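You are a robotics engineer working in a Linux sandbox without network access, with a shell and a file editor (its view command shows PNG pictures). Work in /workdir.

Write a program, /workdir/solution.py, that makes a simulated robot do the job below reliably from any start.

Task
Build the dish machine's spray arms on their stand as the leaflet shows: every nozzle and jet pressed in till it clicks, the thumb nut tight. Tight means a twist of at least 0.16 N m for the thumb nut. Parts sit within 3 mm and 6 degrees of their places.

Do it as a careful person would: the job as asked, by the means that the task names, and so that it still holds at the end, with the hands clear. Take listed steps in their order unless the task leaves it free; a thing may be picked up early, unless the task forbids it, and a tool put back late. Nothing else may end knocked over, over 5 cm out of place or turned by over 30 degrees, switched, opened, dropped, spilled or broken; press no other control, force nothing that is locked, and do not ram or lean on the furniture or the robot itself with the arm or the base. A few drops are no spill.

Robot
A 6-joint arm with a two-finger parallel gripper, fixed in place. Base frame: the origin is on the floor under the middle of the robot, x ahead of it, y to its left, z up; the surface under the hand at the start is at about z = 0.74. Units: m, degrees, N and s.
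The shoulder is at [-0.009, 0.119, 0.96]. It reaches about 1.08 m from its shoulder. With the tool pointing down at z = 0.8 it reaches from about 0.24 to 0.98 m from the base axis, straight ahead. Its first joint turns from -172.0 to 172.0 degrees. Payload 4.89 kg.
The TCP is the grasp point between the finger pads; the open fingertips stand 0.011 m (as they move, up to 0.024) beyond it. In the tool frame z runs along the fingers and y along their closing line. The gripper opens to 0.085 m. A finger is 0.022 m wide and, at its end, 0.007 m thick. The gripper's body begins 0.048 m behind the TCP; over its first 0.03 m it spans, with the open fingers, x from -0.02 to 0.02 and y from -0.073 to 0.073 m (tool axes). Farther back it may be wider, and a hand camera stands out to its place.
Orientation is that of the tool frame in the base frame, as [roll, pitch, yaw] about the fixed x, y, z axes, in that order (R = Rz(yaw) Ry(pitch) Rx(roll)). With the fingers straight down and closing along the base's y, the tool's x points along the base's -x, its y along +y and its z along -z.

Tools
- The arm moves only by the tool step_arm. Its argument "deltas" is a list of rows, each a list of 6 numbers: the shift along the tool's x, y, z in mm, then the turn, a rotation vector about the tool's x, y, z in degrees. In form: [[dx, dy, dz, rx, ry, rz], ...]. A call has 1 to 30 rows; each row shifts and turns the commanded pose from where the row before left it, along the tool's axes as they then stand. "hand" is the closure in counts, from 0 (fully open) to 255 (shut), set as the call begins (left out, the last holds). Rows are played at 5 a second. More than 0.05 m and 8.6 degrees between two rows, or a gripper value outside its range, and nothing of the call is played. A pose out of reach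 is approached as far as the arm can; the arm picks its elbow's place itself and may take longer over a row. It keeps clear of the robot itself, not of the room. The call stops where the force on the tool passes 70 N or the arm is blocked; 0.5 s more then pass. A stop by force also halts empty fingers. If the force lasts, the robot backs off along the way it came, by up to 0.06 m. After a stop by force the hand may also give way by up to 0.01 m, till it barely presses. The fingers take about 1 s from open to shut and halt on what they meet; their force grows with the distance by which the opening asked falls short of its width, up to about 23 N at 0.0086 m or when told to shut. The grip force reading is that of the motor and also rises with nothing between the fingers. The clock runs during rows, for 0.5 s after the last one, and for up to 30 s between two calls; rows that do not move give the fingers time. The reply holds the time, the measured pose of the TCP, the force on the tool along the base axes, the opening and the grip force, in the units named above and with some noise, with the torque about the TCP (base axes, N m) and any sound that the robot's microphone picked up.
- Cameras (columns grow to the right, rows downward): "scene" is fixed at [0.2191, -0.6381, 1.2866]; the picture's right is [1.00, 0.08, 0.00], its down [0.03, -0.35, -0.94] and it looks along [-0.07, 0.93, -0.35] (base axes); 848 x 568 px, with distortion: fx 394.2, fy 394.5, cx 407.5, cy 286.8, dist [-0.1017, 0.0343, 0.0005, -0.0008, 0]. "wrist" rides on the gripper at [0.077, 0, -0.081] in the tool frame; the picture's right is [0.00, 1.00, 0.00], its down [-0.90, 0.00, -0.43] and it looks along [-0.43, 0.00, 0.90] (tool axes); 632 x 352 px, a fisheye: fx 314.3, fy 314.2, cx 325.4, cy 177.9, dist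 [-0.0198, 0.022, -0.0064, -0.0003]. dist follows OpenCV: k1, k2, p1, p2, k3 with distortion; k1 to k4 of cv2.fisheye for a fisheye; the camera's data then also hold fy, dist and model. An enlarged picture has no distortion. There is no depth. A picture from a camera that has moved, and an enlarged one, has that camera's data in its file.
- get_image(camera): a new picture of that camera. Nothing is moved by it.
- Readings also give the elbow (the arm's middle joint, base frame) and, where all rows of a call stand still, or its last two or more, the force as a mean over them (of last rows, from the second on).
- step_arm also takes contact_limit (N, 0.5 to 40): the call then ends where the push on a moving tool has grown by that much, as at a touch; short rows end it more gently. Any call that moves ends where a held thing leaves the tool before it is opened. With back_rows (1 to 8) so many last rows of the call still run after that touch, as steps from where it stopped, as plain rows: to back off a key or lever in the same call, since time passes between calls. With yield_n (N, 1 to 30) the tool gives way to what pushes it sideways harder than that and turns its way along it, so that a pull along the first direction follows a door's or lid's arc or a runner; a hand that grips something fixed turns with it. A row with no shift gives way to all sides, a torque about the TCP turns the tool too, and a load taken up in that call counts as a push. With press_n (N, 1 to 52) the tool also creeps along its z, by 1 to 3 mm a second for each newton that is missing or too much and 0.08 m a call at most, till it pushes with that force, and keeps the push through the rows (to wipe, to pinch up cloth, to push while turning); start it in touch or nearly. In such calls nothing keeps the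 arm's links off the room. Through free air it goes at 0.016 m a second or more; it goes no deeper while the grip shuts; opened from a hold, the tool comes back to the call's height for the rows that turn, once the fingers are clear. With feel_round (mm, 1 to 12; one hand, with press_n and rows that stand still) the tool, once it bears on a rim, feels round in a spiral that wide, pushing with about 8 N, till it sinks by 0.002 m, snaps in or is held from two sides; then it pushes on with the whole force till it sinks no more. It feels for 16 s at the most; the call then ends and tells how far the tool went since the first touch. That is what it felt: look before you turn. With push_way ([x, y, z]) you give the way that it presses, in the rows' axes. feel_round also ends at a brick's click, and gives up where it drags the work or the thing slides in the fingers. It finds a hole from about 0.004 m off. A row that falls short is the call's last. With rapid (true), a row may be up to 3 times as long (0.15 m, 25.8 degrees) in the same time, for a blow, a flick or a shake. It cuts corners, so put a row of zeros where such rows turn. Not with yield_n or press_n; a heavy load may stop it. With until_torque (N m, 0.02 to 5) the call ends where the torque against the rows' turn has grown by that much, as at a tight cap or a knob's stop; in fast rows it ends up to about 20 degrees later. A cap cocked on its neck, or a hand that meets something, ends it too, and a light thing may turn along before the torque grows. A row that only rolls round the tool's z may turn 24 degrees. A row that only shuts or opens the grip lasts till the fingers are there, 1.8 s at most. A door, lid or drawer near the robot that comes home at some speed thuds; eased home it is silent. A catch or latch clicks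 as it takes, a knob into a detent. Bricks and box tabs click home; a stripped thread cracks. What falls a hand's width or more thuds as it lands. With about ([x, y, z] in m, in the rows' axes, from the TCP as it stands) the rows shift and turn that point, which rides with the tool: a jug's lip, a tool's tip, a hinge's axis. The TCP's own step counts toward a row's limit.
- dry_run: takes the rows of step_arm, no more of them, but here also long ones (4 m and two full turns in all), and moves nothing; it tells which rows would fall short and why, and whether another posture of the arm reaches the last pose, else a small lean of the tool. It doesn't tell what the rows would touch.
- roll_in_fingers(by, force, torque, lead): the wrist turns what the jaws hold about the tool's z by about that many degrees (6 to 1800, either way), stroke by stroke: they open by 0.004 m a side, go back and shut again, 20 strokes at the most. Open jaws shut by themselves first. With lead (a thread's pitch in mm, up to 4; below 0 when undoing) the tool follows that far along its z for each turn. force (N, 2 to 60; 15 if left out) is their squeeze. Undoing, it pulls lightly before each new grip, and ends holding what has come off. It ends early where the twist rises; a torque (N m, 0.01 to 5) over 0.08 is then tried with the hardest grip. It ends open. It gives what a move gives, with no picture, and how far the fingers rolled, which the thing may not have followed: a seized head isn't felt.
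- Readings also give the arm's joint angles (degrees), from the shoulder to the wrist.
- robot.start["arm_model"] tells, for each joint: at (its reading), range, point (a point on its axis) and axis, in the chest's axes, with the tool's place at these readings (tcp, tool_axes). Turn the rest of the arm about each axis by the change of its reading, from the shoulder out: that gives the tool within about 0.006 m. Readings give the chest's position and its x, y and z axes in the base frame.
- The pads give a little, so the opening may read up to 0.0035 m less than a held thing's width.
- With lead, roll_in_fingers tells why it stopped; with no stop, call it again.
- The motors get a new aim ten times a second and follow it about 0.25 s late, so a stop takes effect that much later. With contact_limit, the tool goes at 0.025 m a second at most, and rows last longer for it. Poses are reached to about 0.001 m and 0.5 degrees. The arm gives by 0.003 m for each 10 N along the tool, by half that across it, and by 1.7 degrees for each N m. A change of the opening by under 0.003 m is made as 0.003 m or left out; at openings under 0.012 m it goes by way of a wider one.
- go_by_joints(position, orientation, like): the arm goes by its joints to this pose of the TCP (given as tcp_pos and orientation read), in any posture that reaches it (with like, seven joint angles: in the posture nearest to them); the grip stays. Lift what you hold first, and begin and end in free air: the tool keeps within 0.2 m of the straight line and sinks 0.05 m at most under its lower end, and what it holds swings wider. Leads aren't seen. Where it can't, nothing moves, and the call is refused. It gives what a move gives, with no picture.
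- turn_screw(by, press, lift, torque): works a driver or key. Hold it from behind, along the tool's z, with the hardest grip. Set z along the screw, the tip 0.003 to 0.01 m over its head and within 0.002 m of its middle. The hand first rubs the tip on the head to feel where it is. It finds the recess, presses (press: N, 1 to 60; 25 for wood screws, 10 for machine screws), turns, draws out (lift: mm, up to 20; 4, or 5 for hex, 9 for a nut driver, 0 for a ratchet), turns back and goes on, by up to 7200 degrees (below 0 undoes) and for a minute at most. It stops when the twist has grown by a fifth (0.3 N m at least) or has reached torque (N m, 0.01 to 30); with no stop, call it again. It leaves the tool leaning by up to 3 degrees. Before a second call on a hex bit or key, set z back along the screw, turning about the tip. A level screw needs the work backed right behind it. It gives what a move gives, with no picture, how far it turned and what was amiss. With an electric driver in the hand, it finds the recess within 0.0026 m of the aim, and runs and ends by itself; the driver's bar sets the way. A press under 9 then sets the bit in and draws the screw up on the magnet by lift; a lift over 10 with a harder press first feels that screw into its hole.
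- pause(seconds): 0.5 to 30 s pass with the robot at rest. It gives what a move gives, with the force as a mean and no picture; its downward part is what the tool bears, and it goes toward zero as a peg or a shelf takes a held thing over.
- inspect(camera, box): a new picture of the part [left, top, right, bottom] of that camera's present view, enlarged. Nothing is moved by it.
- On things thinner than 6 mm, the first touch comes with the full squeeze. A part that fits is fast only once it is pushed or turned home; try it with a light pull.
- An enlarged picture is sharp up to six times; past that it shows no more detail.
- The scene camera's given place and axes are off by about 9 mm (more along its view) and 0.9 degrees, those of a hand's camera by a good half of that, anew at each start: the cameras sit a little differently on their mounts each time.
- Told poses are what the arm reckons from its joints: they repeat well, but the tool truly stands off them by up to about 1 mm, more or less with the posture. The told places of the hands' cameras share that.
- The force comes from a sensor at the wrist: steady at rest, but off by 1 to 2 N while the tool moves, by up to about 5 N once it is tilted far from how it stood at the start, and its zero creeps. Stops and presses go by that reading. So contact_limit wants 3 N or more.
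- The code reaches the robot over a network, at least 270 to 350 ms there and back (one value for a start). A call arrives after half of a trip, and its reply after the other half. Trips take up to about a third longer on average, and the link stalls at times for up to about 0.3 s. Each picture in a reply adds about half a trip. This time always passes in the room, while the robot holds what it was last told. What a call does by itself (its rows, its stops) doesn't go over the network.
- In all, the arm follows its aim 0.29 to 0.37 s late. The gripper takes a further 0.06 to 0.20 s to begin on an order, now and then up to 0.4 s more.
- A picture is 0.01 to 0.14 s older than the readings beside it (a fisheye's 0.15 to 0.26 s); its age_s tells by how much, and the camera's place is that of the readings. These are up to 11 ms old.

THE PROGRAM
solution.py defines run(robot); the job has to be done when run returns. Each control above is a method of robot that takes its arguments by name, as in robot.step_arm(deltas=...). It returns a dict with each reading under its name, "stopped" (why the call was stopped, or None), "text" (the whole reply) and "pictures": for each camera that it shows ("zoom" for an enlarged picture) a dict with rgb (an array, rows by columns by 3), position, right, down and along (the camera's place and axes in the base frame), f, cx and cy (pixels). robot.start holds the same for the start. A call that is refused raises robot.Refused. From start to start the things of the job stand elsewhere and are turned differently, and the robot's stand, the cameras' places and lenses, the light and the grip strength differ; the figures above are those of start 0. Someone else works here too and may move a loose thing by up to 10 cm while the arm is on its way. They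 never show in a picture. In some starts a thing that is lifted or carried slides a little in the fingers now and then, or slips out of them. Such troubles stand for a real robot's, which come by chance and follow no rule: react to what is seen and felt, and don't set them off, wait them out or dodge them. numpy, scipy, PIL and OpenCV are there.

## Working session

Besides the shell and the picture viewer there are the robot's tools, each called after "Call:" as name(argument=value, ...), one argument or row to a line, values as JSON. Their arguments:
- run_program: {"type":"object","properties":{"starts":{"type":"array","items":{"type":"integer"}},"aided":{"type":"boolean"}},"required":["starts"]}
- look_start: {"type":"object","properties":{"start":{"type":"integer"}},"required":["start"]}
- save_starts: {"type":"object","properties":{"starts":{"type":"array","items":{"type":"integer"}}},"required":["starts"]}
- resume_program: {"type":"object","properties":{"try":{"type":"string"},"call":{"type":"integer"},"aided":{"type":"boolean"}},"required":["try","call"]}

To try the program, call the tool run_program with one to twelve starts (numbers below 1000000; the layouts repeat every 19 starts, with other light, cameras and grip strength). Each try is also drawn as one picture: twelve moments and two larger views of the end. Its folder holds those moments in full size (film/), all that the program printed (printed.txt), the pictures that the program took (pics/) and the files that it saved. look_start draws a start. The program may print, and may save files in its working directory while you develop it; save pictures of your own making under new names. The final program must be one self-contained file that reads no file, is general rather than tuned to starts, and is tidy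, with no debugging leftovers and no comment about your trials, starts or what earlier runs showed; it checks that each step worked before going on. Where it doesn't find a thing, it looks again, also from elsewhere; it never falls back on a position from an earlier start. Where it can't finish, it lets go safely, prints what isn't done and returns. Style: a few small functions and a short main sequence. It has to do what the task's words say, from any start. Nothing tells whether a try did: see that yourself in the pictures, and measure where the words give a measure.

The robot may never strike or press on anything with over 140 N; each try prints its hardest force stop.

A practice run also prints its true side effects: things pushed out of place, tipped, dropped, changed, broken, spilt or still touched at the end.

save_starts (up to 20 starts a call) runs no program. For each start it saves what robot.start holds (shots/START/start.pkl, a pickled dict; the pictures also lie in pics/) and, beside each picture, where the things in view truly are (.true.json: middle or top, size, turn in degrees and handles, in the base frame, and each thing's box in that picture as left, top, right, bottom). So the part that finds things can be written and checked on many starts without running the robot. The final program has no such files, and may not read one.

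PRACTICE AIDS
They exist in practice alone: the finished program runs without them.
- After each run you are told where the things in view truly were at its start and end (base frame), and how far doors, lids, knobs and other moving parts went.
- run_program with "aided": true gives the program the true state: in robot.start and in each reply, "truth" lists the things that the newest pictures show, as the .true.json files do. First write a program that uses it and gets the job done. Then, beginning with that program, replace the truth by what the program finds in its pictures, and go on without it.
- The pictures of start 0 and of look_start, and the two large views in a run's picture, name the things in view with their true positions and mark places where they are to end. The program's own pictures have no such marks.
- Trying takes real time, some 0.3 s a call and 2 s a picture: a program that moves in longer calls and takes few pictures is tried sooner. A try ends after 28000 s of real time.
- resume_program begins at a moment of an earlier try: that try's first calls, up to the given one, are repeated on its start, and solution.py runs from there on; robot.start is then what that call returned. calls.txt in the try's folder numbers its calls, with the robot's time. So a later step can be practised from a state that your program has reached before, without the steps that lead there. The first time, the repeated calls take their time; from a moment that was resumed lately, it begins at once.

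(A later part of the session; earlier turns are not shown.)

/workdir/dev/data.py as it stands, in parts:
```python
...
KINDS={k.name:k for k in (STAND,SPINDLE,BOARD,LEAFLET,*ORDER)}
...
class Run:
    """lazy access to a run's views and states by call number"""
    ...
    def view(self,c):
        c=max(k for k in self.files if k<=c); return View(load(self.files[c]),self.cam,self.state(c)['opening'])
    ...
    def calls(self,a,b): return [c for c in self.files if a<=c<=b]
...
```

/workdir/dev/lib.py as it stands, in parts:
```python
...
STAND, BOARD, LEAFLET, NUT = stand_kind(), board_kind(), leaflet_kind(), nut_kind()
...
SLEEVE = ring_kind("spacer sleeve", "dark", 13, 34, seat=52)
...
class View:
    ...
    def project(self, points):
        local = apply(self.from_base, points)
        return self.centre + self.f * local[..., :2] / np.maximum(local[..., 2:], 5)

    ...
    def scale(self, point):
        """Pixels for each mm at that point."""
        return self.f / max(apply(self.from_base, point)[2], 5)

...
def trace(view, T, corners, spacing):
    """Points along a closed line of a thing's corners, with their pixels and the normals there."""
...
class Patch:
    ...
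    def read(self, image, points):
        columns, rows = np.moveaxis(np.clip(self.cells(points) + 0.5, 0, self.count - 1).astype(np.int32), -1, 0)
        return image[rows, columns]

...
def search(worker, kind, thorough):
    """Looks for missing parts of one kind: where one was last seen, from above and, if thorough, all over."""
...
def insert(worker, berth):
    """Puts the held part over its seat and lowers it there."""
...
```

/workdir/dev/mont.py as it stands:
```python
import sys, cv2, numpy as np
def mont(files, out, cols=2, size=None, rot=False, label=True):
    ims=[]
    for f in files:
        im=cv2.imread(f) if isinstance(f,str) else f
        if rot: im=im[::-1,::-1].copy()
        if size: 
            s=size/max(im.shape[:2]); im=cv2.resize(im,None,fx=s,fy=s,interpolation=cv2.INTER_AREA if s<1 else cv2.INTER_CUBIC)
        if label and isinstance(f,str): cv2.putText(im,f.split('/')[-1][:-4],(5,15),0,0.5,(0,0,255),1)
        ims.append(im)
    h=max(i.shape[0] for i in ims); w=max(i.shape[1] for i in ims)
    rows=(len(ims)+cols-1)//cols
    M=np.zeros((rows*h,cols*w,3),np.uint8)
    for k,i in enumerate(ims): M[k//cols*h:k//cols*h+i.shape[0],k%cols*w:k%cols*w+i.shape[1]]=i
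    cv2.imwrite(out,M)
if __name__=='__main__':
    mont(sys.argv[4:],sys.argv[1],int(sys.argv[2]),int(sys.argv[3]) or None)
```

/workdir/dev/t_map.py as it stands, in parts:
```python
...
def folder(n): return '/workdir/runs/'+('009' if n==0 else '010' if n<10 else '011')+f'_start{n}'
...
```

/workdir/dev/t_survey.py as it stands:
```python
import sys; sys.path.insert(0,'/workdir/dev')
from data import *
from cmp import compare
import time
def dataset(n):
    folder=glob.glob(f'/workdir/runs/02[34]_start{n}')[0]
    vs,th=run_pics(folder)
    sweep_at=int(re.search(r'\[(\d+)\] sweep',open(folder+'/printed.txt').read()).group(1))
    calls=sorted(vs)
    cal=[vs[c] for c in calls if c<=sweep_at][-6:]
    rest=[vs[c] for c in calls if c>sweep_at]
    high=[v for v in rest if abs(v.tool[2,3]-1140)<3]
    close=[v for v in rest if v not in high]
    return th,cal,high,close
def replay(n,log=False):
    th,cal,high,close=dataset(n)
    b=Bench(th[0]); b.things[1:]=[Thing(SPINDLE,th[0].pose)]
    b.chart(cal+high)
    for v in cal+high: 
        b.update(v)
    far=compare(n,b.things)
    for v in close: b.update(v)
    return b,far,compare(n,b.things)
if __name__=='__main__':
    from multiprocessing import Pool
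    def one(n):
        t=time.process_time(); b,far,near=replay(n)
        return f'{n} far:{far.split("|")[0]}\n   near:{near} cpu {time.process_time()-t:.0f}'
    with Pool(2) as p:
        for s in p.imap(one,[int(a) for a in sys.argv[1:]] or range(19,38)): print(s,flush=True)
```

Call:
run_program(
  starts=[0,1,4,5,6,7,10,12],
)

```text
start 0: the program ran to its end; ended at 319 s after 142 calls; force stops 0; side effects: none; picture: runs/033_start0/film.png
truly, at the start (base frame, m): wash arm middle [0.582, 0.525, 0.751], turned -16.0 degrees; rinse arm middle [0.269, 0.591, 0.748], turned -135.0 degrees; thrust bearing middle [0.547, 0.293, 0.748], turned 2.0 degrees; spacer sleeve middle [0.813, 0.435, 0.757], turned 3.0 degrees; top washer middle [0.587, 0.135, 0.744], turned -27.0 degrees; wash nozzle middle [0.742, 0.285, 0.75], turned 115.0 degrees; wash nozzle middle [0.788, -0.046, 0.75], turned 56.0 degrees; wash nozzle middle [0.83, 0.009, 0.75], turned 51.0 degrees; wash nozzle middle [0.903, 0.276, 0.75], turned -95.0 degrees; wash nozzle middle [0.64, 0.152, 0.75], turned -23.0 degrees; wash nozzle middle [0.756, 0.245, 0.75], turned -70.0 degrees; rinse jet middle [0.723, 0.03, 0.756], turned 62.0 degrees; rinse jet middle [0.704, 0.355, 0.748], turned -150.0 degrees; rinse jet middle [0.849, 0.082, 0.756], turned 56.0 degrees; rinse jet middle [0.812, 0.133, 0.756], turned -140.0 degrees; thumb nut middle [0.919, 0.017, 0.749], turned -94.0 degrees
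truly, at the end (base frame, m): wash arm middle [0.582, 0.525, 0.751], turned -16.0 degrees; rinse arm middle [0.269, 0.591, 0.748], turned -135.0 degrees; thrust bearing middle [0.547, 0.293, 0.748], turned 2.0 degrees; spacer sleeve middle [0.821, 0.266, 0.765], turned -6.0 degrees; top washer middle [0.587, 0.135, 0.744], turned -27.0 degrees; wash nozzle middle [0.742, 0.285, 0.75], turned 115.0 degrees; wash nozzle middle [0.788, -0.046, 0.75], turned 56.0 degrees; wash nozzle middle [0.83, 0.009, 0.75], turned 51.0 degrees; wash nozzle middle [0.903, 0.276, 0.75], turned -95.0 degrees; wash nozzle middle [0.64, 0.152, 0.75], turned -23.0 degrees; wash nozzle middle [0.756, 0.245, 0.75], turned -70.0 degrees; rinse jet middle [0.723, 0.03, 0.756], turned 62.0 degrees; rinse jet middle [0.704, 0.355, 0.748], turned -150.0 degrees; rinse jet middle [0.85, 0.082, 0.756], turned 49.0 degrees; rinse jet middle [0.812, 0.133, 0.756], turned -140.0 degrees; thumb nut middle [0.518, 0.459, 0.755], turned -85.0 degrees
put thumb nut at stand [107.8 -22.    6. ] base [519.2 460.1 747.3]
put spacer sleeve at stand [-242.6  -98.7    8.1] base [821.3 266.6 749.4]
done 0 troubles 0 | Stopped, as the pictures are taken. Not done: thrust bearing, wash arm, wash nozzle, spacer sleeve, rinse arm, rinse jet, top washer, thumb nut.

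start 1: the program ran to its end; ended at 319 s after 137 calls; force stops 0; side effects: none; picture: runs/033_start1/film.png
truly, at the start (base frame, m): wash arm middle [0.481, 0.458, 0.751], turned 158.0 degrees; rinse arm middle [0.294, 0.664, 0.748], turned -138.0 degrees; thrust bearing middle [0.717, 0.273, 0.745], turned -102.0 degrees; spacer sleeve middle [0.972, 0.05, 0.757], turned -133.0 degrees; top washer middle [0.59, 0.191, 0.744], turned -7.0 degrees; wash nozzle middle [0.784, -0.011, 0.758], turned 39.0 degrees; wash nozzle middle [1.004, 0.084, 0.75], turned -74.0 degrees; wash nozzle middle [0.603, 0.274, 0.758], turned -165.0 degrees; wash nozzle middle [0.644, 0.107, 0.75], turned 75.0 degrees; wash nozzle middle [0.627, -0.042, 0.75], turned -174.0 degrees; wash nozzle middle [0.79, -0.121, 0.75], turned 69.0 degrees; rinse jet middle [0.704, -0.068, 0.748], turned 173.0 degrees; rinse jet middle [0.745, -0.095, 0.748], turned 154.0 degrees; rinse jet middle [0.653, 0.149, 0.748], turned 161.0 degrees; rinse jet middle [0.717, 0.132, 0.748], turned 70.0 degrees; thumb nut middle [0.569, 0.074, 0.749], turned -7.0 degrees
truly, at the end (base frame, m): wash arm middle [0.481, 0.458, 0.751], turned 158.0 degrees; rinse arm middle [0.294, 0.664, 0.748], turned -138.0 degrees; thrust bearing middle [0.717, 0.273, 0.745], turned -102.0 degrees; spacer sleeve middle [0.803, 0.046, 0.765], turned -141.0 degrees; top washer middle [0.59, 0.191, 0.744], turned -7.0 degrees; wash nozzle middle [0.783, -0.009, 0.758], turned 130.0 degrees; wash nozzle middle [1.004, 0.084, 0.75], turned -74.0 degrees; wash nozzle middle [0.603, 0.274, 0.758], turned -165.0 degrees; wash nozzle middle [0.644, 0.107, 0.75], turned 75.0 degrees; wash nozzle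 middle [0.627, -0.042, 0.75], turned -174.0 degrees; wash nozzle middle [0.79, -0.121, 0.75], turned 69.0 degrees; rinse jet middle [0.704, -0.068, 0.748], turned 173.0 degrees; rinse jet middle [0.745, -0.095, 0.748], turned 154.0 degrees; rinse jet middle [0.653, 0.149, 0.748], turned 161.0 degrees; rinse jet middle [0.717, 0.132, 0.748], turned 70.0 degrees; thumb nut middle [0.673, 0.222, 0.755], turned 0.0 degrees
put thumb nut at stand [-119.1  -12.3    6. ] base [672.5 221.  746.8]
put spacer sleeve at stand [-335.7   19.2    8.1] base [803.   45.4 748.8]
done 0 troubles 0 | Stopped, as the pictures are taken. Not done: thrust bearing, wash arm, wash nozzle, spacer sleeve, rinse arm, rinse jet, top washer, thumb nut.

start 4: the program ran to its end; ended at 345 s after 148 calls; force stops 0; side effects: none; picture: runs/033_start4/film.png
truly, at the start (base frame, m): wash arm middle [0.332, 0.485, 0.751], turned 45.0 degrees; rinse arm middle [0.204, 0.607, 0.748], turned 92.0 degrees; thrust bearing middle [0.407, 0.209, 0.752], turned 74.0 degrees; spacer sleeve middle [0.668, 0.277, 0.757], turned -87.0 degrees; top washer middle [0.562, -0.085, 0.744], turned -67.0 degrees; wash nozzle middle [0.627, -0.031, 0.758], turned -14.0 degrees; wash nozzle middle [0.559, 0.285, 0.75], turned 167.0 degrees; wash nozzle middle [0.753, 0.217, 0.753], turned 57.0 degrees; wash nozzle middle [0.41, 0.057, 0.75], turned 1.0 degrees; wash nozzle middle [0.819, 0.191, 0.75], turned 24.0 degrees; wash nozzle middle [0.664, -0.006, 0.758], turned -85.0 degrees; rinse jet middle [0.484, 0.349, 0.748], turned 172.0 degrees; rinse jet middle [0.675, 0.205, 0.748], turned -95.0 degrees; rinse jet middle [0.842, 0.113, 0.748], turned -115.0 degrees; rinse jet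 middle [0.494, -0.014, 0.748], turned -179.0 degrees; thumb nut middle [0.736, -0.1, 0.749], turned -130.0 degrees
truly, at the end (base frame, m): wash arm middle [0.332, 0.485, 0.751], turned 45.0 degrees; rinse arm middle [0.204, 0.607, 0.748], turned 92.0 degrees; thrust bearing middle [0.407, 0.209, 0.752], turned 74.0 degrees; spacer sleeve middle [0.513, 0.297, 0.763], turned -91.0 degrees; top washer middle [0.562, -0.085, 0.744], turned -67.0 degrees; wash nozzle middle [0.627, -0.031, 0.758], turned -14.0 degrees; wash nozzle middle [0.559, 0.285, 0.75], turned 167.0 degrees; wash nozzle middle [0.753, 0.217, 0.753], turned 57.0 degrees; wash nozzle middle [0.41, 0.057, 0.75], turned 1.0 degrees; wash nozzle middle [0.819, 0.191, 0.75], turned 24.0 degrees; wash nozzle middle [0.664, -0.006, 0.758], turned -85.0 degrees; rinse jet middle [0.484, 0.349, 0.748], turned 172.0 degrees; rinse jet middle [0.675, 0.205, 0.748], turned -95.0 degrees; rinse jet middle [0.842, 0.113, 0.748], turned -115.0 degrees; rinse jet middle [0.494, -0.014, 0.748], turned -179.0 degrees; thumb nut middle [0.534, 0.219, 0.755], turned 146.0 degrees
put thumb nut at stand [-73.3 -12.9   6. ] base [535.7 218.  747.4]
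put spacer sleeve at stand [ -2.7 -51.8   8. ] base [513.4 295.5 749.4]
done 0 troubles 0 | Stopped, as the pictures are taken. Not done: thrust bearing, wash arm, wash nozzle, spacer sleeve, rinse arm, rinse jet, top washer, thumb nut.

start 5: the program ran to its end; ended at 332 s after 136 calls; force stops 0; side effects: none; picture: runs/033_start5/film.png
truly, at the start (base frame, m): wash arm middle [0.482, 0.457, 0.751], turned 46.0 degrees; rinse arm middle [0.307, 0.493, 0.748], turned -101.0 degrees; thrust bearing middle [0.87, -0.108, 0.745], turned 145.0 degrees; spacer sleeve middle [0.768, 0.3, 0.757], turned 154.0 degrees; top washer middle [1.017, 0.026, 0.744], turned -27.0 degrees; wash nozzle middle [0.607, 0.23, 0.758], turned 150.0 degrees; wash nozzle middle [0.68, 0.151, 0.75], turned 134.0 degrees; wash nozzle middle [0.704, 0.221, 0.75], turned 153.0 degrees; wash nozzle middle [0.624, 0.289, 0.758], turned -44.0 degrees; wash nozzle middle [0.786, 0.146, 0.75], turned 142.0 degrees; wash nozzle middle [0.718, -0.068, 0.75], turned -146.0 degrees; rinse jet middle [0.692, 0.098, 0.748], turned 67.0 degrees; rinse jet middle [0.714, 0.065, 0.748], turned 135.0 degrees; rinse jet middle [0.783, -0.08, 0.756], turned -45.0 degrees; rinse jet middle [0.75, -0.11, 0.748], turned -103.0 degrees; thumb nut middle [0.848, 0.237, 0.749], turned 134.0 degrees
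truly, at the end (base frame, m): wash arm middle [0.482, 0.457, 0.751], turned 46.0 degrees; rinse arm middle [0.307, 0.493, 0.748], turned -101.0 degrees; thrust bearing middle [0.87, -0.108, 0.745], turned 145.0 degrees; spacer sleeve middle [0.939, -0.014, 0.753], turned 41.0 degrees; top washer middle [1.017, 0.026, 0.744], turned -27.0 degrees; wash nozzle middle [0.607, 0.23, 0.758], turned 150.0 degrees; wash nozzle middle [0.68, 0.151, 0.75], turned 134.0 degrees; wash nozzle middle [0.704, 0.221, 0.75], turned 153.0 degrees; wash nozzle middle [0.624, 0.289, 0.758], turned -44.0 degrees; wash nozzle middle [0.786, 0.146, 0.75], turned 142.0 degrees; wash nozzle middle [0.718, -0.068, 0.75], turned -146.0 degrees; rinse jet middle [0.692, 0.098, 0.748], turned 67.0 degrees; rinse jet middle [0.714, 0.065, 0.748], turned 135.0 degrees; rinse jet middle [0.781, -0.081, 0.756], turned -144.0 degrees; rinse jet middle [0.75, -0.11, 0.748], turned -103.0 degrees; thumb nut middle [0.979, 0.068, 0.757], turned 25.0 degrees
put thumb nut at stand [-395.2 -121.1    8.1] base [979.6  68.5 749.1]
put spacer sleeve at stand [-401.9  -38.2    8.1] base [925.8   5.  749.1]
done 0 troubles 0 | Stopped, as the pictures are taken. Not done: thrust bearing, wash arm, wash nozzle, spacer sleeve, rinse arm, rinse jet, top washer, thumb nut.

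start 6: the program ran to its end; ended at 322 s after 140 calls; force stops 0; side effects: none; picture: runs/033_start6/film.png
truly, at the start (base frame, m): wash arm middle [0.562, 0.218, 0.751], turned -63.0 degrees; rinse arm middle [0.583, -0.015, 0.748], turned -178.0 degrees; thrust bearing middle [0.742, -0.25, 0.745], turned 7.0 degrees; spacer sleeve middle [0.536, -0.389, 0.757], turned -150.0 degrees; top washer middle [0.595, -0.321, 0.75], turned -86.0 degrees; wash nozzle middle [0.607, -0.149, 0.75], turned -96.0 degrees; wash nozzle middle [0.532, -0.514, 0.758], turned 68.0 degrees; wash nozzle middle [0.506, -0.621, 0.75], turned -123.0 degrees; wash nozzle middle [0.662, -0.24, 0.75], turned -3.0 degrees; wash nozzle middle [0.703, -0.639, 0.75], turned 20.0 degrees; wash nozzle middle [0.503, -0.237, 0.75], turned -44.0 degrees; rinse jet middle [0.598, -0.545, 0.756], turned 63.0 degrees; rinse jet middle [0.461, -0.236, 0.748], turned 113.0 degrees; rinse jet middle [0.773, -0.454, 0.748], turned -58.0 degrees; rinse jet middle [0.385, -0.592, 0.748], turned 68.0 degrees; thumb nut middle [0.646, -0.654, 0.749], turned -90.0 degrees
truly, at the end (base frame, m): wash arm middle [0.562, 0.218, 0.751], turned -63.0 degrees; rinse arm middle [0.583, -0.015, 0.748], turned -178.0 degrees; thrust bearing middle [0.742, -0.25, 0.745], turned 7.0 degrees; spacer sleeve middle [0.677, -0.432, 0.765], turned -152.0 degrees; top washer middle [0.595, -0.321, 0.75], turned -86.0 degrees; wash nozzle middle [0.607, -0.149, 0.75], turned -96.0 degrees; wash nozzle middle [0.535, -0.515, 0.758], turned -22.0 degrees; wash nozzle middle [0.506, -0.621, 0.75], turned -123.0 degrees; wash nozzle middle [0.662, -0.24, 0.75], turned -3.0 degrees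; wash nozzle middle [0.703, -0.639, 0.75], turned 20.0 degrees; wash nozzle middle [0.503, -0.237, 0.75], turned -44.0 degrees; rinse jet middle [0.6, -0.546, 0.756], turned -26.0 degrees; rinse jet middle [0.461, -0.236, 0.748], turned 113.0 degrees; rinse jet middle [0.773, -0.454, 0.748], turned -58.0 degrees; rinse jet middle [0.385, -0.592, 0.748], turned 68.0 degrees; thumb nut middle [0.562, -0.28, 0.755], turned -85.0 degrees
put thumb nut at stand [-79.6   7.9   6. ] base [ 561.2 -279.8  746.5]
put spacer sleeve at stand [-232.4 -108.2    8.1] base [ 676.7 -433.   748.6]
done 0 troubles 0 | Stopped, as the pictures are taken. Not done: thrust bearing, wash arm, wash nozzle, spacer sleeve, rinse arm, rinse jet, top washer, thumb nut.

start 7: the program ran to its end; ended at 347 s after 144 calls; force stops 0; side effects: none; picture: runs/033_start7/film.png
truly, at the start (base frame, m): wash arm middle [0.322, 0.208, 0.751], turned 124.0 degrees; rinse arm middle [0.283, 0.516, 0.748], turned 100.0 degrees; thrust bearing middle [0.454, 0.035, 0.745], turned 115.0 degrees; spacer sleeve middle [0.658, 0.207, 0.757], turned -19.0 degrees; top washer middle [0.712, 0.123, 0.744], turned 108.0 degrees; wash nozzle middle [0.83, 0.001, 0.758], turned -80.0 degrees; wash nozzle middle [0.774, 0.226, 0.75], turned -180.0 degrees; wash nozzle middle [0.62, 0.131, 0.756], turned 124.0 degrees; wash nozzle middle [0.679, 0.03, 0.75], turned -128.0 degrees; wash nozzle middle [0.568, -0.094, 0.75], turned 140.0 degrees; wash nozzle middle [0.566, 0.004, 0.75], turned -140.0 degrees; rinse jet middle [0.735, 0.212, 0.748], turned 1.0 degrees; rinse jet middle [0.864, 0.113, 0.749], turned 11.0 degrees; rinse jet middle [0.585, 0.064, 0.748], turned 57.0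 degrees; rinse jet middle [0.833, -0.138, 0.748], turned -71.0 degrees; thumb nut middle [0.739, -0.232, 0.749], turned 108.0 degrees
truly, at the end (base frame, m): wash arm middle [0.322, 0.208, 0.751], turned 124.0 degrees; rinse arm middle [0.283, 0.516, 0.748], turned 100.0 degrees; thrust bearing middle [0.454, 0.035, 0.745], turned 115.0 degrees; spacer sleeve middle [0.574, 0.136, 0.763], turned -21.0 degrees; top washer middle [0.712, 0.123, 0.744], turned 108.0 degrees; wash nozzle middle [0.83, 0.001, 0.758], turned -80.0 degrees; wash nozzle middle [0.774, 0.226, 0.75], turned -180.0 degrees; wash nozzle middle [0.62, 0.131, 0.756], turned 124.0 degrees; wash nozzle middle [0.679, 0.03, 0.75], turned -128.0 degrees; wash nozzle middle [0.568, -0.094, 0.75], turned 140.0 degrees; wash nozzle middle [0.566, 0.004, 0.75], turned -140.0 degrees; rinse jet middle [0.735, 0.212, 0.748], turned 1.0 degrees; rinse jet middle [0.864, 0.113, 0.749], turned 11.0 degrees; rinse jet middle [0.585, 0.064, 0.748], turned 57.0 degrees; rinse jet middle [0.833, -0.138, 0.748], turned -71.0 degrees; thumb nut middle [0.592, 0.251, 0.756], turned 19.0 degrees
put thumb nut at stand [  8.6 -75.2   6. ] base [592.1 250.1 747.1]
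put spacer sleeve at stand [-59.9  18.    6. ] base [574.9 135.7 747.1]
done 0 troubles 0 | Stopped, as the pictures are taken. Not done: thrust bearing, wash arm, wash nozzle, spacer sleeve, rinse arm, rinse jet, top washer, thumb nut.

start 10: the program ran to its end; ended at 273 s after 119 calls; force stops 0; side effects: none; picture: runs/033_start10/film.png
truly, at the start (base frame, m): wash arm middle [0.796, -0.244, 0.751], turned 137.0 degrees; rinse arm middle [0.569, -0.238, 0.748], turned -175.0 degrees; thrust bearing middle [0.536, -0.58, 0.745], turned -66.0 degrees; spacer sleeve middle [0.34, -0.384, 0.757], turned -58.0 degrees; top washer middle [0.359, -0.466, 0.744], turned 71.0 degrees; wash nozzle middle [0.282, -0.767, 0.75], turned -106.0 degrees; wash nozzle middle [0.389, -0.547, 0.75], turned 24.0 degrees; wash nozzle middle [0.428, -0.403, 0.75], turned -30.0 degrees; wash nozzle middle [0.371, -0.785, 0.75], turned -75.0 degrees; wash nozzle middle [0.2, -0.458, 0.75], turned 11.0 degrees; wash nozzle middle [0.303, -0.64, 0.758], turned -80.0 degrees; rinse jet middle [0.242, -0.697, 0.748], turned 180.0 degrees; rinse jet middle [0.26, -0.487, 0.756], turned -127.0 degrees; rinse jet middle [0.143, -0.589, 0.748], turned -167.0 degrees; rinse jet middle [0.192, -0.631, 0.748], turned -135.0 degrees; thumb nut middle [0.282, -0.849, 0.749], turned -105.0 degrees
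truly, at the end (base frame, m): wash arm middle [0.796, -0.244, 0.751], turned 137.0 degrees; rinse arm middle [0.569, -0.238, 0.748], turned -175.0 degrees; thrust bearing middle [0.536, -0.58, 0.745], turned -66.0 degrees; spacer sleeve middle [0.283, -0.438, 0.757], turned -58.0 degrees; top washer middle [0.359, -0.466, 0.744], turned 71.0 degrees; wash nozzle middle [0.282, -0.767, 0.75], turned -106.0 degrees; wash nozzle middle [0.389, -0.547, 0.75], turned 24.0 degrees; wash nozzle middle [0.428, -0.403, 0.75], turned -30.0 degrees; wash nozzle middle [0.371, -0.785, 0.75], turned -75.0 degrees; wash nozzle middle [0.2, -0.458, 0.75], turned 11.0 degrees; wash nozzle middle [0.303, -0.64, 0.758], turned -80.0 degrees; rinse jet middle [0.242, -0.697, 0.748], turned 180.0 degrees; rinse jet middle [0.26, -0.487, 0.756], turned -127.0 degrees; rinse jet middle [0.143, -0.589, 0.748], turned -167.0 degrees; rinse jet middle [0.192, -0.631, 0.748], turned -135.0 degrees; thumb nut middle [0.476, -0.486, 0.756], turned -99.0 degrees
put thumb nut at stand [-108.8   -8.3    6. ] base [ 476.1 -486.4  747.5]
done 0 troubles 1 | Stopped, as the pictures are taken. Not done: thrust bearing, wash arm, wash nozzle, spacer sleeve, rinse arm, rinse jet, top washer, thumb nut.

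start 12: the program ran to its end; ended at 327 s after 138 calls; force stops 0; side effects: none; picture: runs/033_start12/film.png
truly, at the start (base frame, m): wash arm middle [0.486, 0.425, 0.751], turned 42.0 degrees; rinse arm middle [0.51, 0.599, 0.748], turned -116.0 degrees; thrust bearing middle [0.729, -0.132, 0.745], turned -77.0 degrees; spacer sleeve middle [0.776, 0.168, 0.757], turned -57.0 degrees; top washer middle [0.837, 0.251, 0.744], turned 157.0 degrees; wash nozzle middle [1.003, 0.107, 0.75], turned 179.0 degrees; wash nozzle middle [0.88, -0.08, 0.75], turned 111.0 degrees; wash nozzle middle [0.659, -0.07, 0.75], turned 8.0 degrees; wash nozzle middle [1.016, 0.029, 0.75], turned -68.0 degrees; wash nozzle middle [0.863, -0.038, 0.758], turned 11.0 degrees; wash nozzle middle [0.59, 0.139, 0.75], turned 101.0 degrees; rinse jet middle [0.852, -0.136, 0.748], turned 83.0 degrees; rinse jet middle [0.749, 0.273, 0.748], turned -138.0 degrees; rinse jet middle [0.904, 0.227, 0.748], turned 94.0 degrees; rinse jet middle [0.602, -0.015, 0.748], turned 99.0 degrees; thumb nut middle [0.657, 0.104, 0.749], turned -103.0 degrees
truly, at the end (base frame, m): wash arm middle [0.486, 0.425, 0.751], turned 42.0 degrees; rinse arm middle [0.51, 0.599, 0.748], turned -116.0 degrees; thrust bearing middle [0.729, -0.132, 0.745], turned -77.0 degrees; spacer sleeve middle [0.556, 0.271, 0.76], turned 77.0 degrees; top washer middle [0.837, 0.251, 0.744], turned 157.0 degrees; wash nozzle middle [1.003, 0.107, 0.75], turned 179.0 degrees; wash nozzle middle [0.88, -0.08, 0.75], turned 111.0 degrees; wash nozzle middle [0.659, -0.07, 0.75], turned 8.0 degrees; wash nozzle middle [1.016, 0.029, 0.75], turned -68.0 degrees; wash nozzle middle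 [0.863, -0.038, 0.758], turned 11.0 degrees; wash nozzle middle [0.59, 0.139, 0.75], turned 101.0 degrees; rinse jet middle [0.852, -0.136, 0.748], turned 83.0 degrees; rinse jet middle [0.749, 0.273, 0.748], turned -138.0 degrees; rinse jet middle [0.904, 0.227, 0.748], turned 94.0 degrees; rinse jet middle [0.602, -0.015, 0.748], turned 99.0 degrees; thumb nut middle [0.659, 0.206, 0.755], turned -64.0 degrees
put thumb nut at stand [-70.4   8.2   6. ] base [660.2 206.2 747.7]
put spacer sleeve at stand [50.5 33.   6. ] base [557.3 274.3 747.7]
done 0 troubles 0 | Stopped, as the pictures are taken. Not done: thrust bearing, wash arm, wash nozzle, spacer sleeve, rinse arm, rinse jet, top washer, thumb nut.
```

```bash
cd /workdir && cat > dev/scr.py <<'EOF'
import sys,time; sys.path.insert(0,'/workdir/dev')
from data import *
def cases(run='033'):
    for f in sorted(glob.glob(f'/workdir/runs/{run}_start*')):
        r=Run(f.split('/')[-1]); L=open(f+'/trace.txt').read()
        puts=re.findall(r'PUT ([a-z ]+) at',L); looks=[(int(c),np.array(p.split(),float)) for c,p in re.findall(r'\[(\d+)\] LOOKS \[(.*?)\]',L)]
        s=int(re.search(r'\[(\d+)\] SCRAMBLED',L).group(1)); far=r.calls(s,looks[0][0])
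        for i,(k,(c,p)) in enumerate(zip(puts,looks)):
            yield r,KINDS[k],p,far,r.calls(c+1,looks[i+1][0] if i+1<len(looks) else 9999)
def crop(v,p,half=55):
    h=int(half*v.scale(p)); return cv2.getRectSubPix(v.rgb[...,::-1].copy(),(2*h,2*h),tuple(map(float,v.project(p))))
if __name__=='__main__':
    ims=[]
    for r,k,p,far,near in cases():
        if k is SLEEVE and r.folder[-1] in '472' or k is NUT and r.folder[-1] in '07':
            ims+=[crop(r.view(c),p+15*Z) for c in ([far[1],far[3]]+near[:6])]
    mont(ims,'v/scr.png',8,220)
EOF
python3 dev/scr.py; grep -B3 -A3 Trying runs/033_start10/trace.txt
```

```text
[69] PUT thumb nut at stand [-108.8   -8.3    6. ] base [ 476.1 -486.4  747.5]
[73] examine -> spacer sleeve [ 341.6 -385.7  757.9] tilt 0 q0.79
[73] take lean 30T cost 0.1 room 10 cover 15.5
Trying again, as the spacer sleeve is not where it was.
[77] SCRAMBLED
[102] LOOKS [ 476.1 -486.4  747.5]
Stopped, as the pictures are taken. Not done: thrust bearing, wash arm, wash nozzle, spacer sleeve, rinse arm, rinse jet, top washer, thumb nut.
```

View /workdir/v/scr.png

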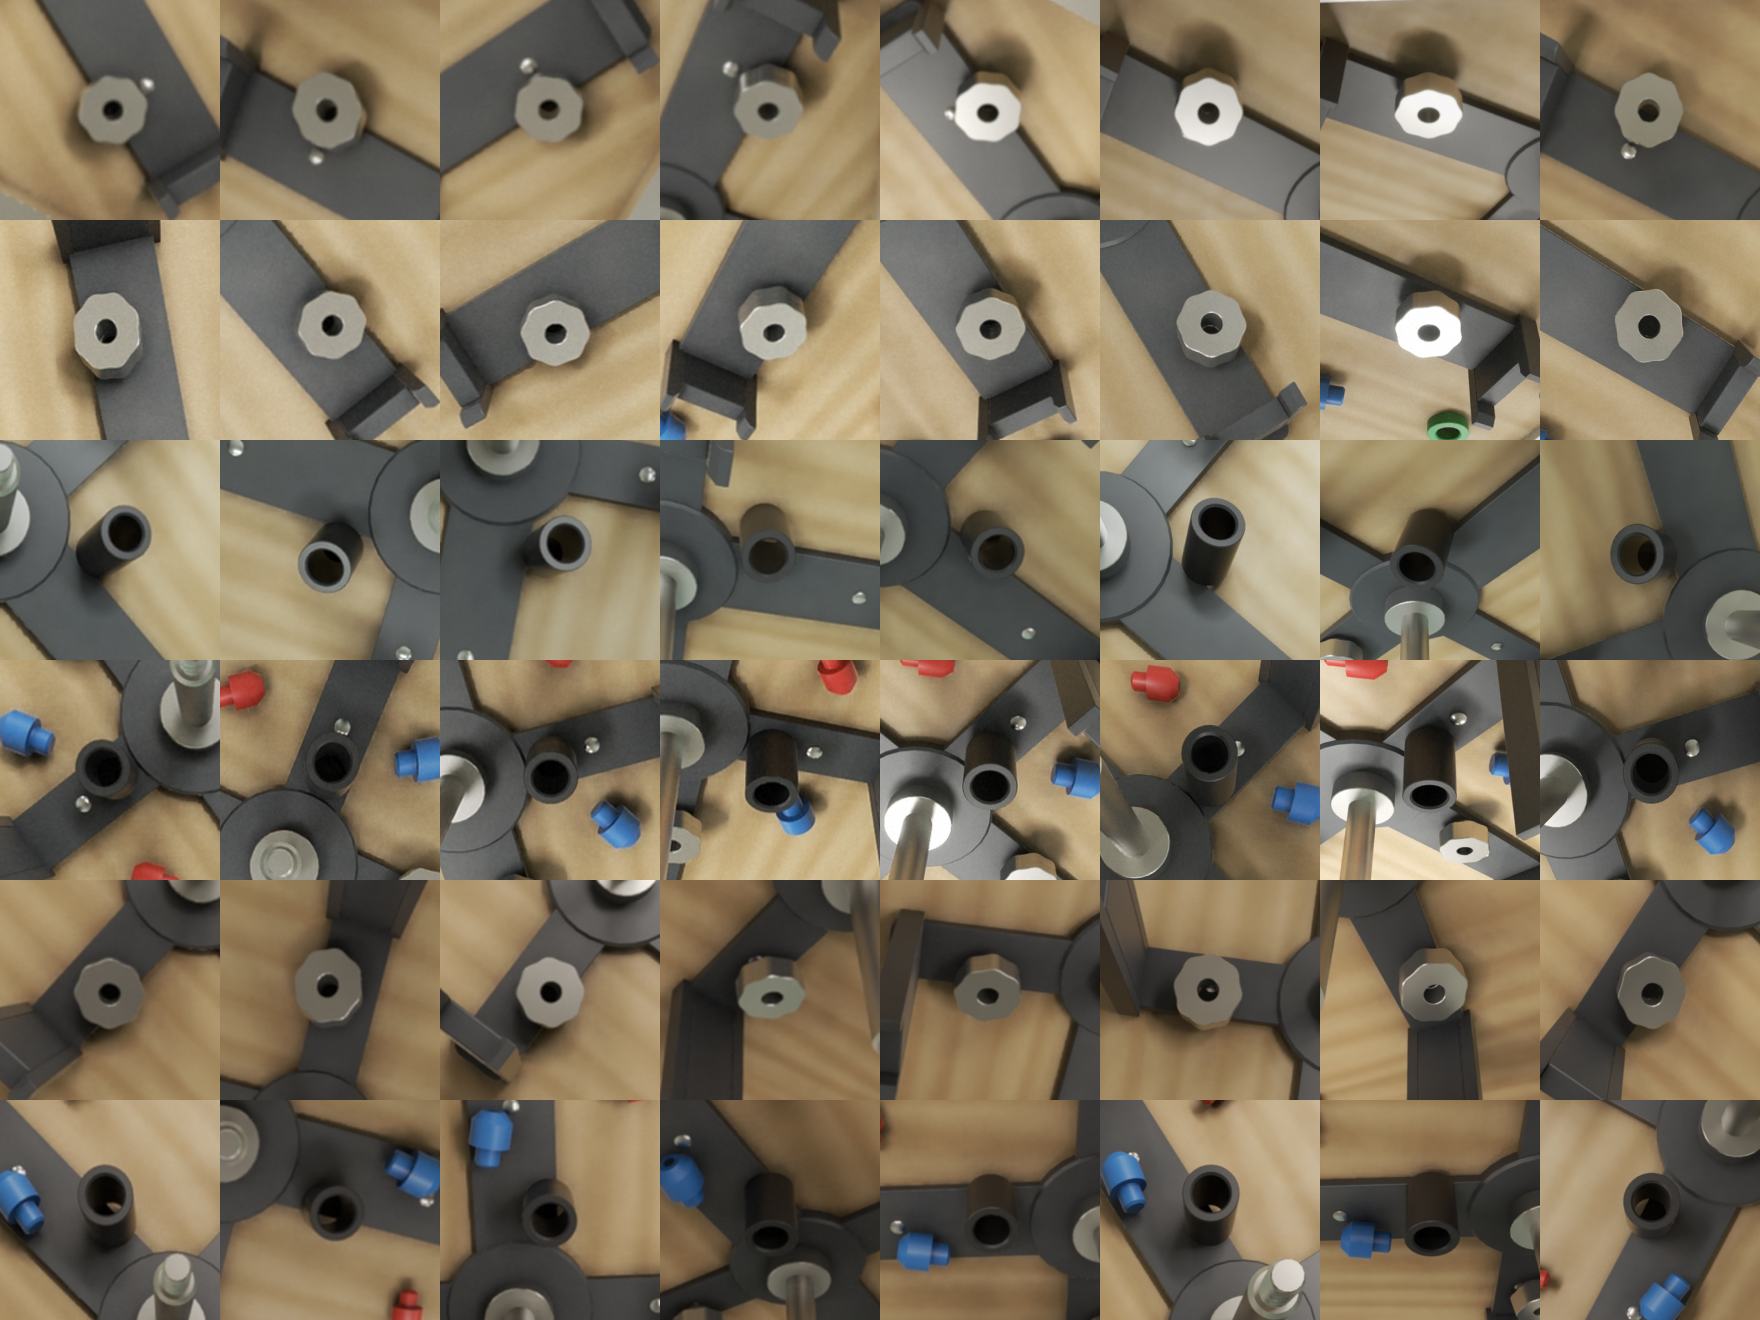

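```bash
cd /workdir && cp -r dev/src /tmp/src_before_drab && (time python3 dev/t_survey.py > /tmp/survey_before.txt) 2>&1 | grep real; cut -c1-200 /tmp/survey_before.txt; cat dev/cmp.py
```

```text
real	4m28.233s
19 far: spacer sleeve [813. 435. 757.] d[ 6.1  2.8 -2.8] tilt 84/0 q0.94; 
   near: wash nozzle [756. 245. 750.] d[ 0.7 -0.8  1.9] tilt 107/90 q0.63; | mean [-0.   0.4  1.1] sd [0.4 0.4 0.8] cpu 28
20 far: thrust bearing [717. 273. 745.] d[ 0.3 -2.5  1.9] tilt 2/0 q0.98; spacer sleeve [972.  50. 757.] d[ 6.3 -3.1 -2. ] tilt 80/0 q0.94; wash nozzle [784. -11. 758.] d[ 0.7 -2.5  2.1] tilt 93/90 q0
   near: spacer sleeve [972.  50. 757.] d[ 0.6 -1.8  2.6] tilt 7/0 q0.92; | mean [ 0.2 -1.1  2.1] sd [0.6 0.5 0.3] cpu 29
21 far: 
   near: FALSE thumb nut [550.  43. 750.] q0.49; | mean [-0.3 -0.5  0.6] sd [0.4 0.3 0.2] cpu 28
22 far: wash nozzle [804. 153. 750.] d[-1.3 -0.4  4.4] tilt 166/90 q0.81; wash nozzle [769. 219. 750.] d[2.3 0.3 0.2] tilt 73/90 q0.81; FALSE thumb nut [671. 150. 750.] q0.45; FALSE thumb nut [705. 11
   near: FALSE thumb nut [671. 150. 750.] q0.45; FALSE thumb nut [705. 116. 750.] q0.49; | mean [ 0.2 -0.3  1. ] sd [0.3 0.3 0.3] cpu 29
23 far: spacer sleeve [668. 277. 757.] d[ 4.   0.1 -3.1] tilt 110/0 q0.83; wash nozzle [819. 191. 750.] d[-3.  -1.2  4.3] tilt 159/90 q0.74; FALSE thumb nut [695. 131. 750.] q0.47; FALSE thumb nut [73
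   near: FALSE thumb nut [695. 131. 750.] q0.47; FALSE thumb nut [730.  98. 750.] q0.51; | mean [ 0.1 -0.1  1. ] sd [0.4 0.4 0.3] cpu 30
24 far: wash nozzle [680. 151. 750.] d[ 0.5 -0.6  1.3] tilt 100/90 q0.82; wash nozzle [718. -68. 750.] d[ 1.  -1.6  1.1] tilt 100/90 q0.79; rinse jet [714.  65. 748.] d[-2.5  3.8  5.5] tilt 20/90 q0.5
   near: FALSE thumb nut [905. 115. 758.] q0.47; | mean [ 0.1 -0.2  0.9] sd [0.4 0.5 0.3] cpu 28
25 far: top washer [ 595. -321.  750.] d[ 0.6 -1.7 -4.4] tilt 9/21 q0.70; rinse jet [ 773. -454.  748.] d[-2.6  2.5  5.5] tilt 166/90 q0.91; 
   near: top washer [ 595. -321.  750.] d[ 0.4 -1.3 -4.1] tilt 8/21 q0.71; | mean [-0.  -0.2  0.8] sd [0.4 0.4 1.3] cpu 30
26 far: wash nozzle [620. 131. 756.] d[-0.2 -1.4  1.3] tilt 102/90 q0.93; rinse jet [735. 212. 748.] d[-3.  -1.5  5.2] tilt 162/90 q0.93; FALSE spacer sleeve [1017. -332.  754.] q0.46; FALSE thumb nut
   near: rinse jet [ 833. -138.  748.] d[0.9 0.1 0.3] tilt 76/90 q0.93; FALSE spacer sleeve [1017. -332.  754.] q0.46; FALSE thumb nut [775.  77. 750.] q0.45; | mean [-0.3  0.   0.9] sd [0.4 0.4 0.3] 
27 far: FALSE thumb nut [777. 115. 750.] q0.53; 
   near: FALSE thumb nut [777. 115. 750.] q0.53; | mean [-0.1  0.3  1. ] sd [0.4 0.4 0.3] cpu 27
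28 far: thrust bearing [956.  87. 745.] d[5.7 1.1 1. ] tilt 4/0 q0.98; wash nozzle [ 778. -167.  750.] d[-0.   0.8  4.5] tilt 175/90 q0.68; wash nozzle [569. -46. 750.] d[ 2.8 -0.9  1.3] tilt 97/90 q0
   near: FALSE thumb nut [794.  80. 750.] q0.45; FALSE spacer sleeve [1111. -254.  754.] q0.49; FALSE spacer sleeve [1103. -300.  754.] q0.53; | mean [0.8 0.1 1.1] sd [0.6 0.6 0.2] cpu 31
29 far: wash nozzle [ 282. -767.  750.] d[-1.1  0.4  4.3] tilt 160/90 q0.75; wash nozzle [ 371. -785.  750.] d[-1.6  0.2  4.4] tilt 174/90 q0.80; FALSE thumb nut [ 398. -636.  750.] q0.62; 
   near: FALSE thumb nut [ 398. -636.  750.] q0.62; FALSE thumb nut [ 297. -669.  750.] q0.46; | mean [ 0.  -0.7  1. ] sd [0.4 0.4 0.3] cpu 28
30 far: thrust bearing [ 786. -144.  749.] d[ 4.6 -1.6 -2.5] tilt 15/17 q0.95; top washer [536. 222. 750.] d[ 2.6  0.6 -3.6] tilt 20/23 q0.70; wash nozzle [902. -47. 750.] d[-1.5 -0.7  5. ] tilt 175/9
   near: spacer sleeve [785. 238. 757.] d[ 2.1 -2.4  1.7] tilt 8/0 q0.94; top washer [536. 222. 750.] d[ 0.1 -1.1 -2.8] tilt 18/23 q0.87; | mean [ 0.5 -0.6  1.1] sd [0.6 0.7 1.3] cpu 30
31 far: wash nozzle [863. -38. 758.] d[-2.3  0.5  4.6] tilt 167/90 q0.84; 
   near: | mean [0.5 0.3 1.2] sd [0.3 0.4 0.3] cpu 28
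32 far: wash nozzle [727. 158. 750.] d[2.3 1.4 1.3] tilt 91/90 q0.80; rinse jet [546. -16. 750.] d[ 1.8 -0.4  0.4] tilt 123/108 q0.90; FALSE thumb nut [731. -22. 758.] q0.51; FALSE thumb nut [676.  43
   near: FALSE thumb nut [676.  43. 750.] q0.47; FALSE thumb nut [708.   7. 750.] q0.48; | mean [0.4 0.3 1.4] sd [0.5 0.6 0.5] cpu 32
33 far: wash nozzle [695.  -9. 750.] d[-1.4  0.2  3.5] tilt 136/90 q0.81; FALSE spacer sleeve [1014. -168.  754.] q0.57; 
   near: wash nozzle [660. 398. 750.] d[-0.1 -0.1  0. ] tilt 78/90 q0.80; | mean [0.2 0.2 0.7] sd [0.5 0.4 0.2] cpu 27
34 far: wash nozzle [793. -14. 750.] d[-2.2 -1.   4.9] tilt 161/90 q0.77; wash nozzle [805. -61. 750.] d[-3.  -0.4  5. ] tilt 172/90 q0.76; rinse jet [913.  82. 748.] d[-3.7 -2.   6. ] tilt 167/90 q0.
   near: | mean [ 0.2 -0.1  1.6] sd [0.5 0.6 0.3] cpu 20
35 far: rinse jet [502. -63. 748.] d[-0.9  2.7  5.7] tilt 175/90 q0.81; FALSE thumb nut [740.  82. 750.] q0.45; FALSE thumb nut [671. 151. 750.] q0.45; FALSE thumb nut [705. 117. 750.] q0.58; FALSE th
   near: FALSE thumb nut [740.  82. 750.] q0.45; FALSE thumb nut [671. 151. 750.] q0.45; FALSE thumb nut [705. 117. 750.] q0.58; | mean [0.5 0.  1.3] sd [0.4 0.6 0.3] cpu 19
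36 far: spacer sleeve [1029.  -10.  757.] d[ 6.7  0.3 -3.3] tilt 79/0 q0.88; top washer [940.  25. 752.] d[ 9.   1.4 -6.9] tilt 3/0 q0.68; rinse jet [739. 130. 748.] d[3.7 4.7 0.5] tilt 86/90 q0.51; 
   near: rinse jet [757. 205. 748.] d[-1.3  0.9  0.2] tilt 77/90 q0.99; | mean [-0.5  0.3  0.7] sd [0.5 0.7 0.4] cpu 18
37 far: wash nozzle [ 808. -102.  750.] d[-1.5  0.6  4.5] tilt 160/90 q0.73; rinse jet [1022.   50.  748.] d[ 3.  -0.4  0.9] tilt 84/90 q0.73; 
   near: | mean [0.2 0.7 1.2] sd [0.3 0.3 0.2] cpu 19
import sys; sys.path.insert(0,'/workdir/dev')
from data import *
def compare(n, things, verbose=True):
    s=''; used=set(); errs=[]
    for t in truth(n%19):
        k=KINDS[t['name']]; c=np.array(t['centre'])*1000
        cand=[(np.linalg.norm(apply(x.pose,Z*k.height/2)-c),i) for i,x in enumerate(things) if x.kind is k]
        if not cand or min(cand)[0]>12: s+=f' MISS {k.name} {c};'; continue
        d,i=min(cand); used.add(i); x=things[i]; errs.append(apply(x.pose,Z*k.height/2)-c)
        tilt=angle_between(x.axis,Z)
        if d>3 or abs(tilt-t['tilt'])>10: s+=f' {k.name} {c} d{np.round(errs[-1],1)} tilt {tilt:.0f}/{t["tilt"]} q{x.quality:.2f};'
    for i,x in enumerate(things):
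        if i not in used and x.kind in ORDER: s+=f' FALSE {x.kind.name} {np.round(x.middle)} q{x.quality:.2f};'
    errs=np.array(errs)
    return s+f' | mean {np.round(errs.mean(0),1)} sd {np.round(errs.std(0),1)}'
if __name__=='__main__':
    for f in sys.argv[1:]:
        n=int(f.split('start')[-1].split('/')[0])
        e,g,top,ground,th=pickle.load(open(f,'rb'))
        print(f,compare(n,[Thing(KINDS[a],b) for a,b in th]))
```

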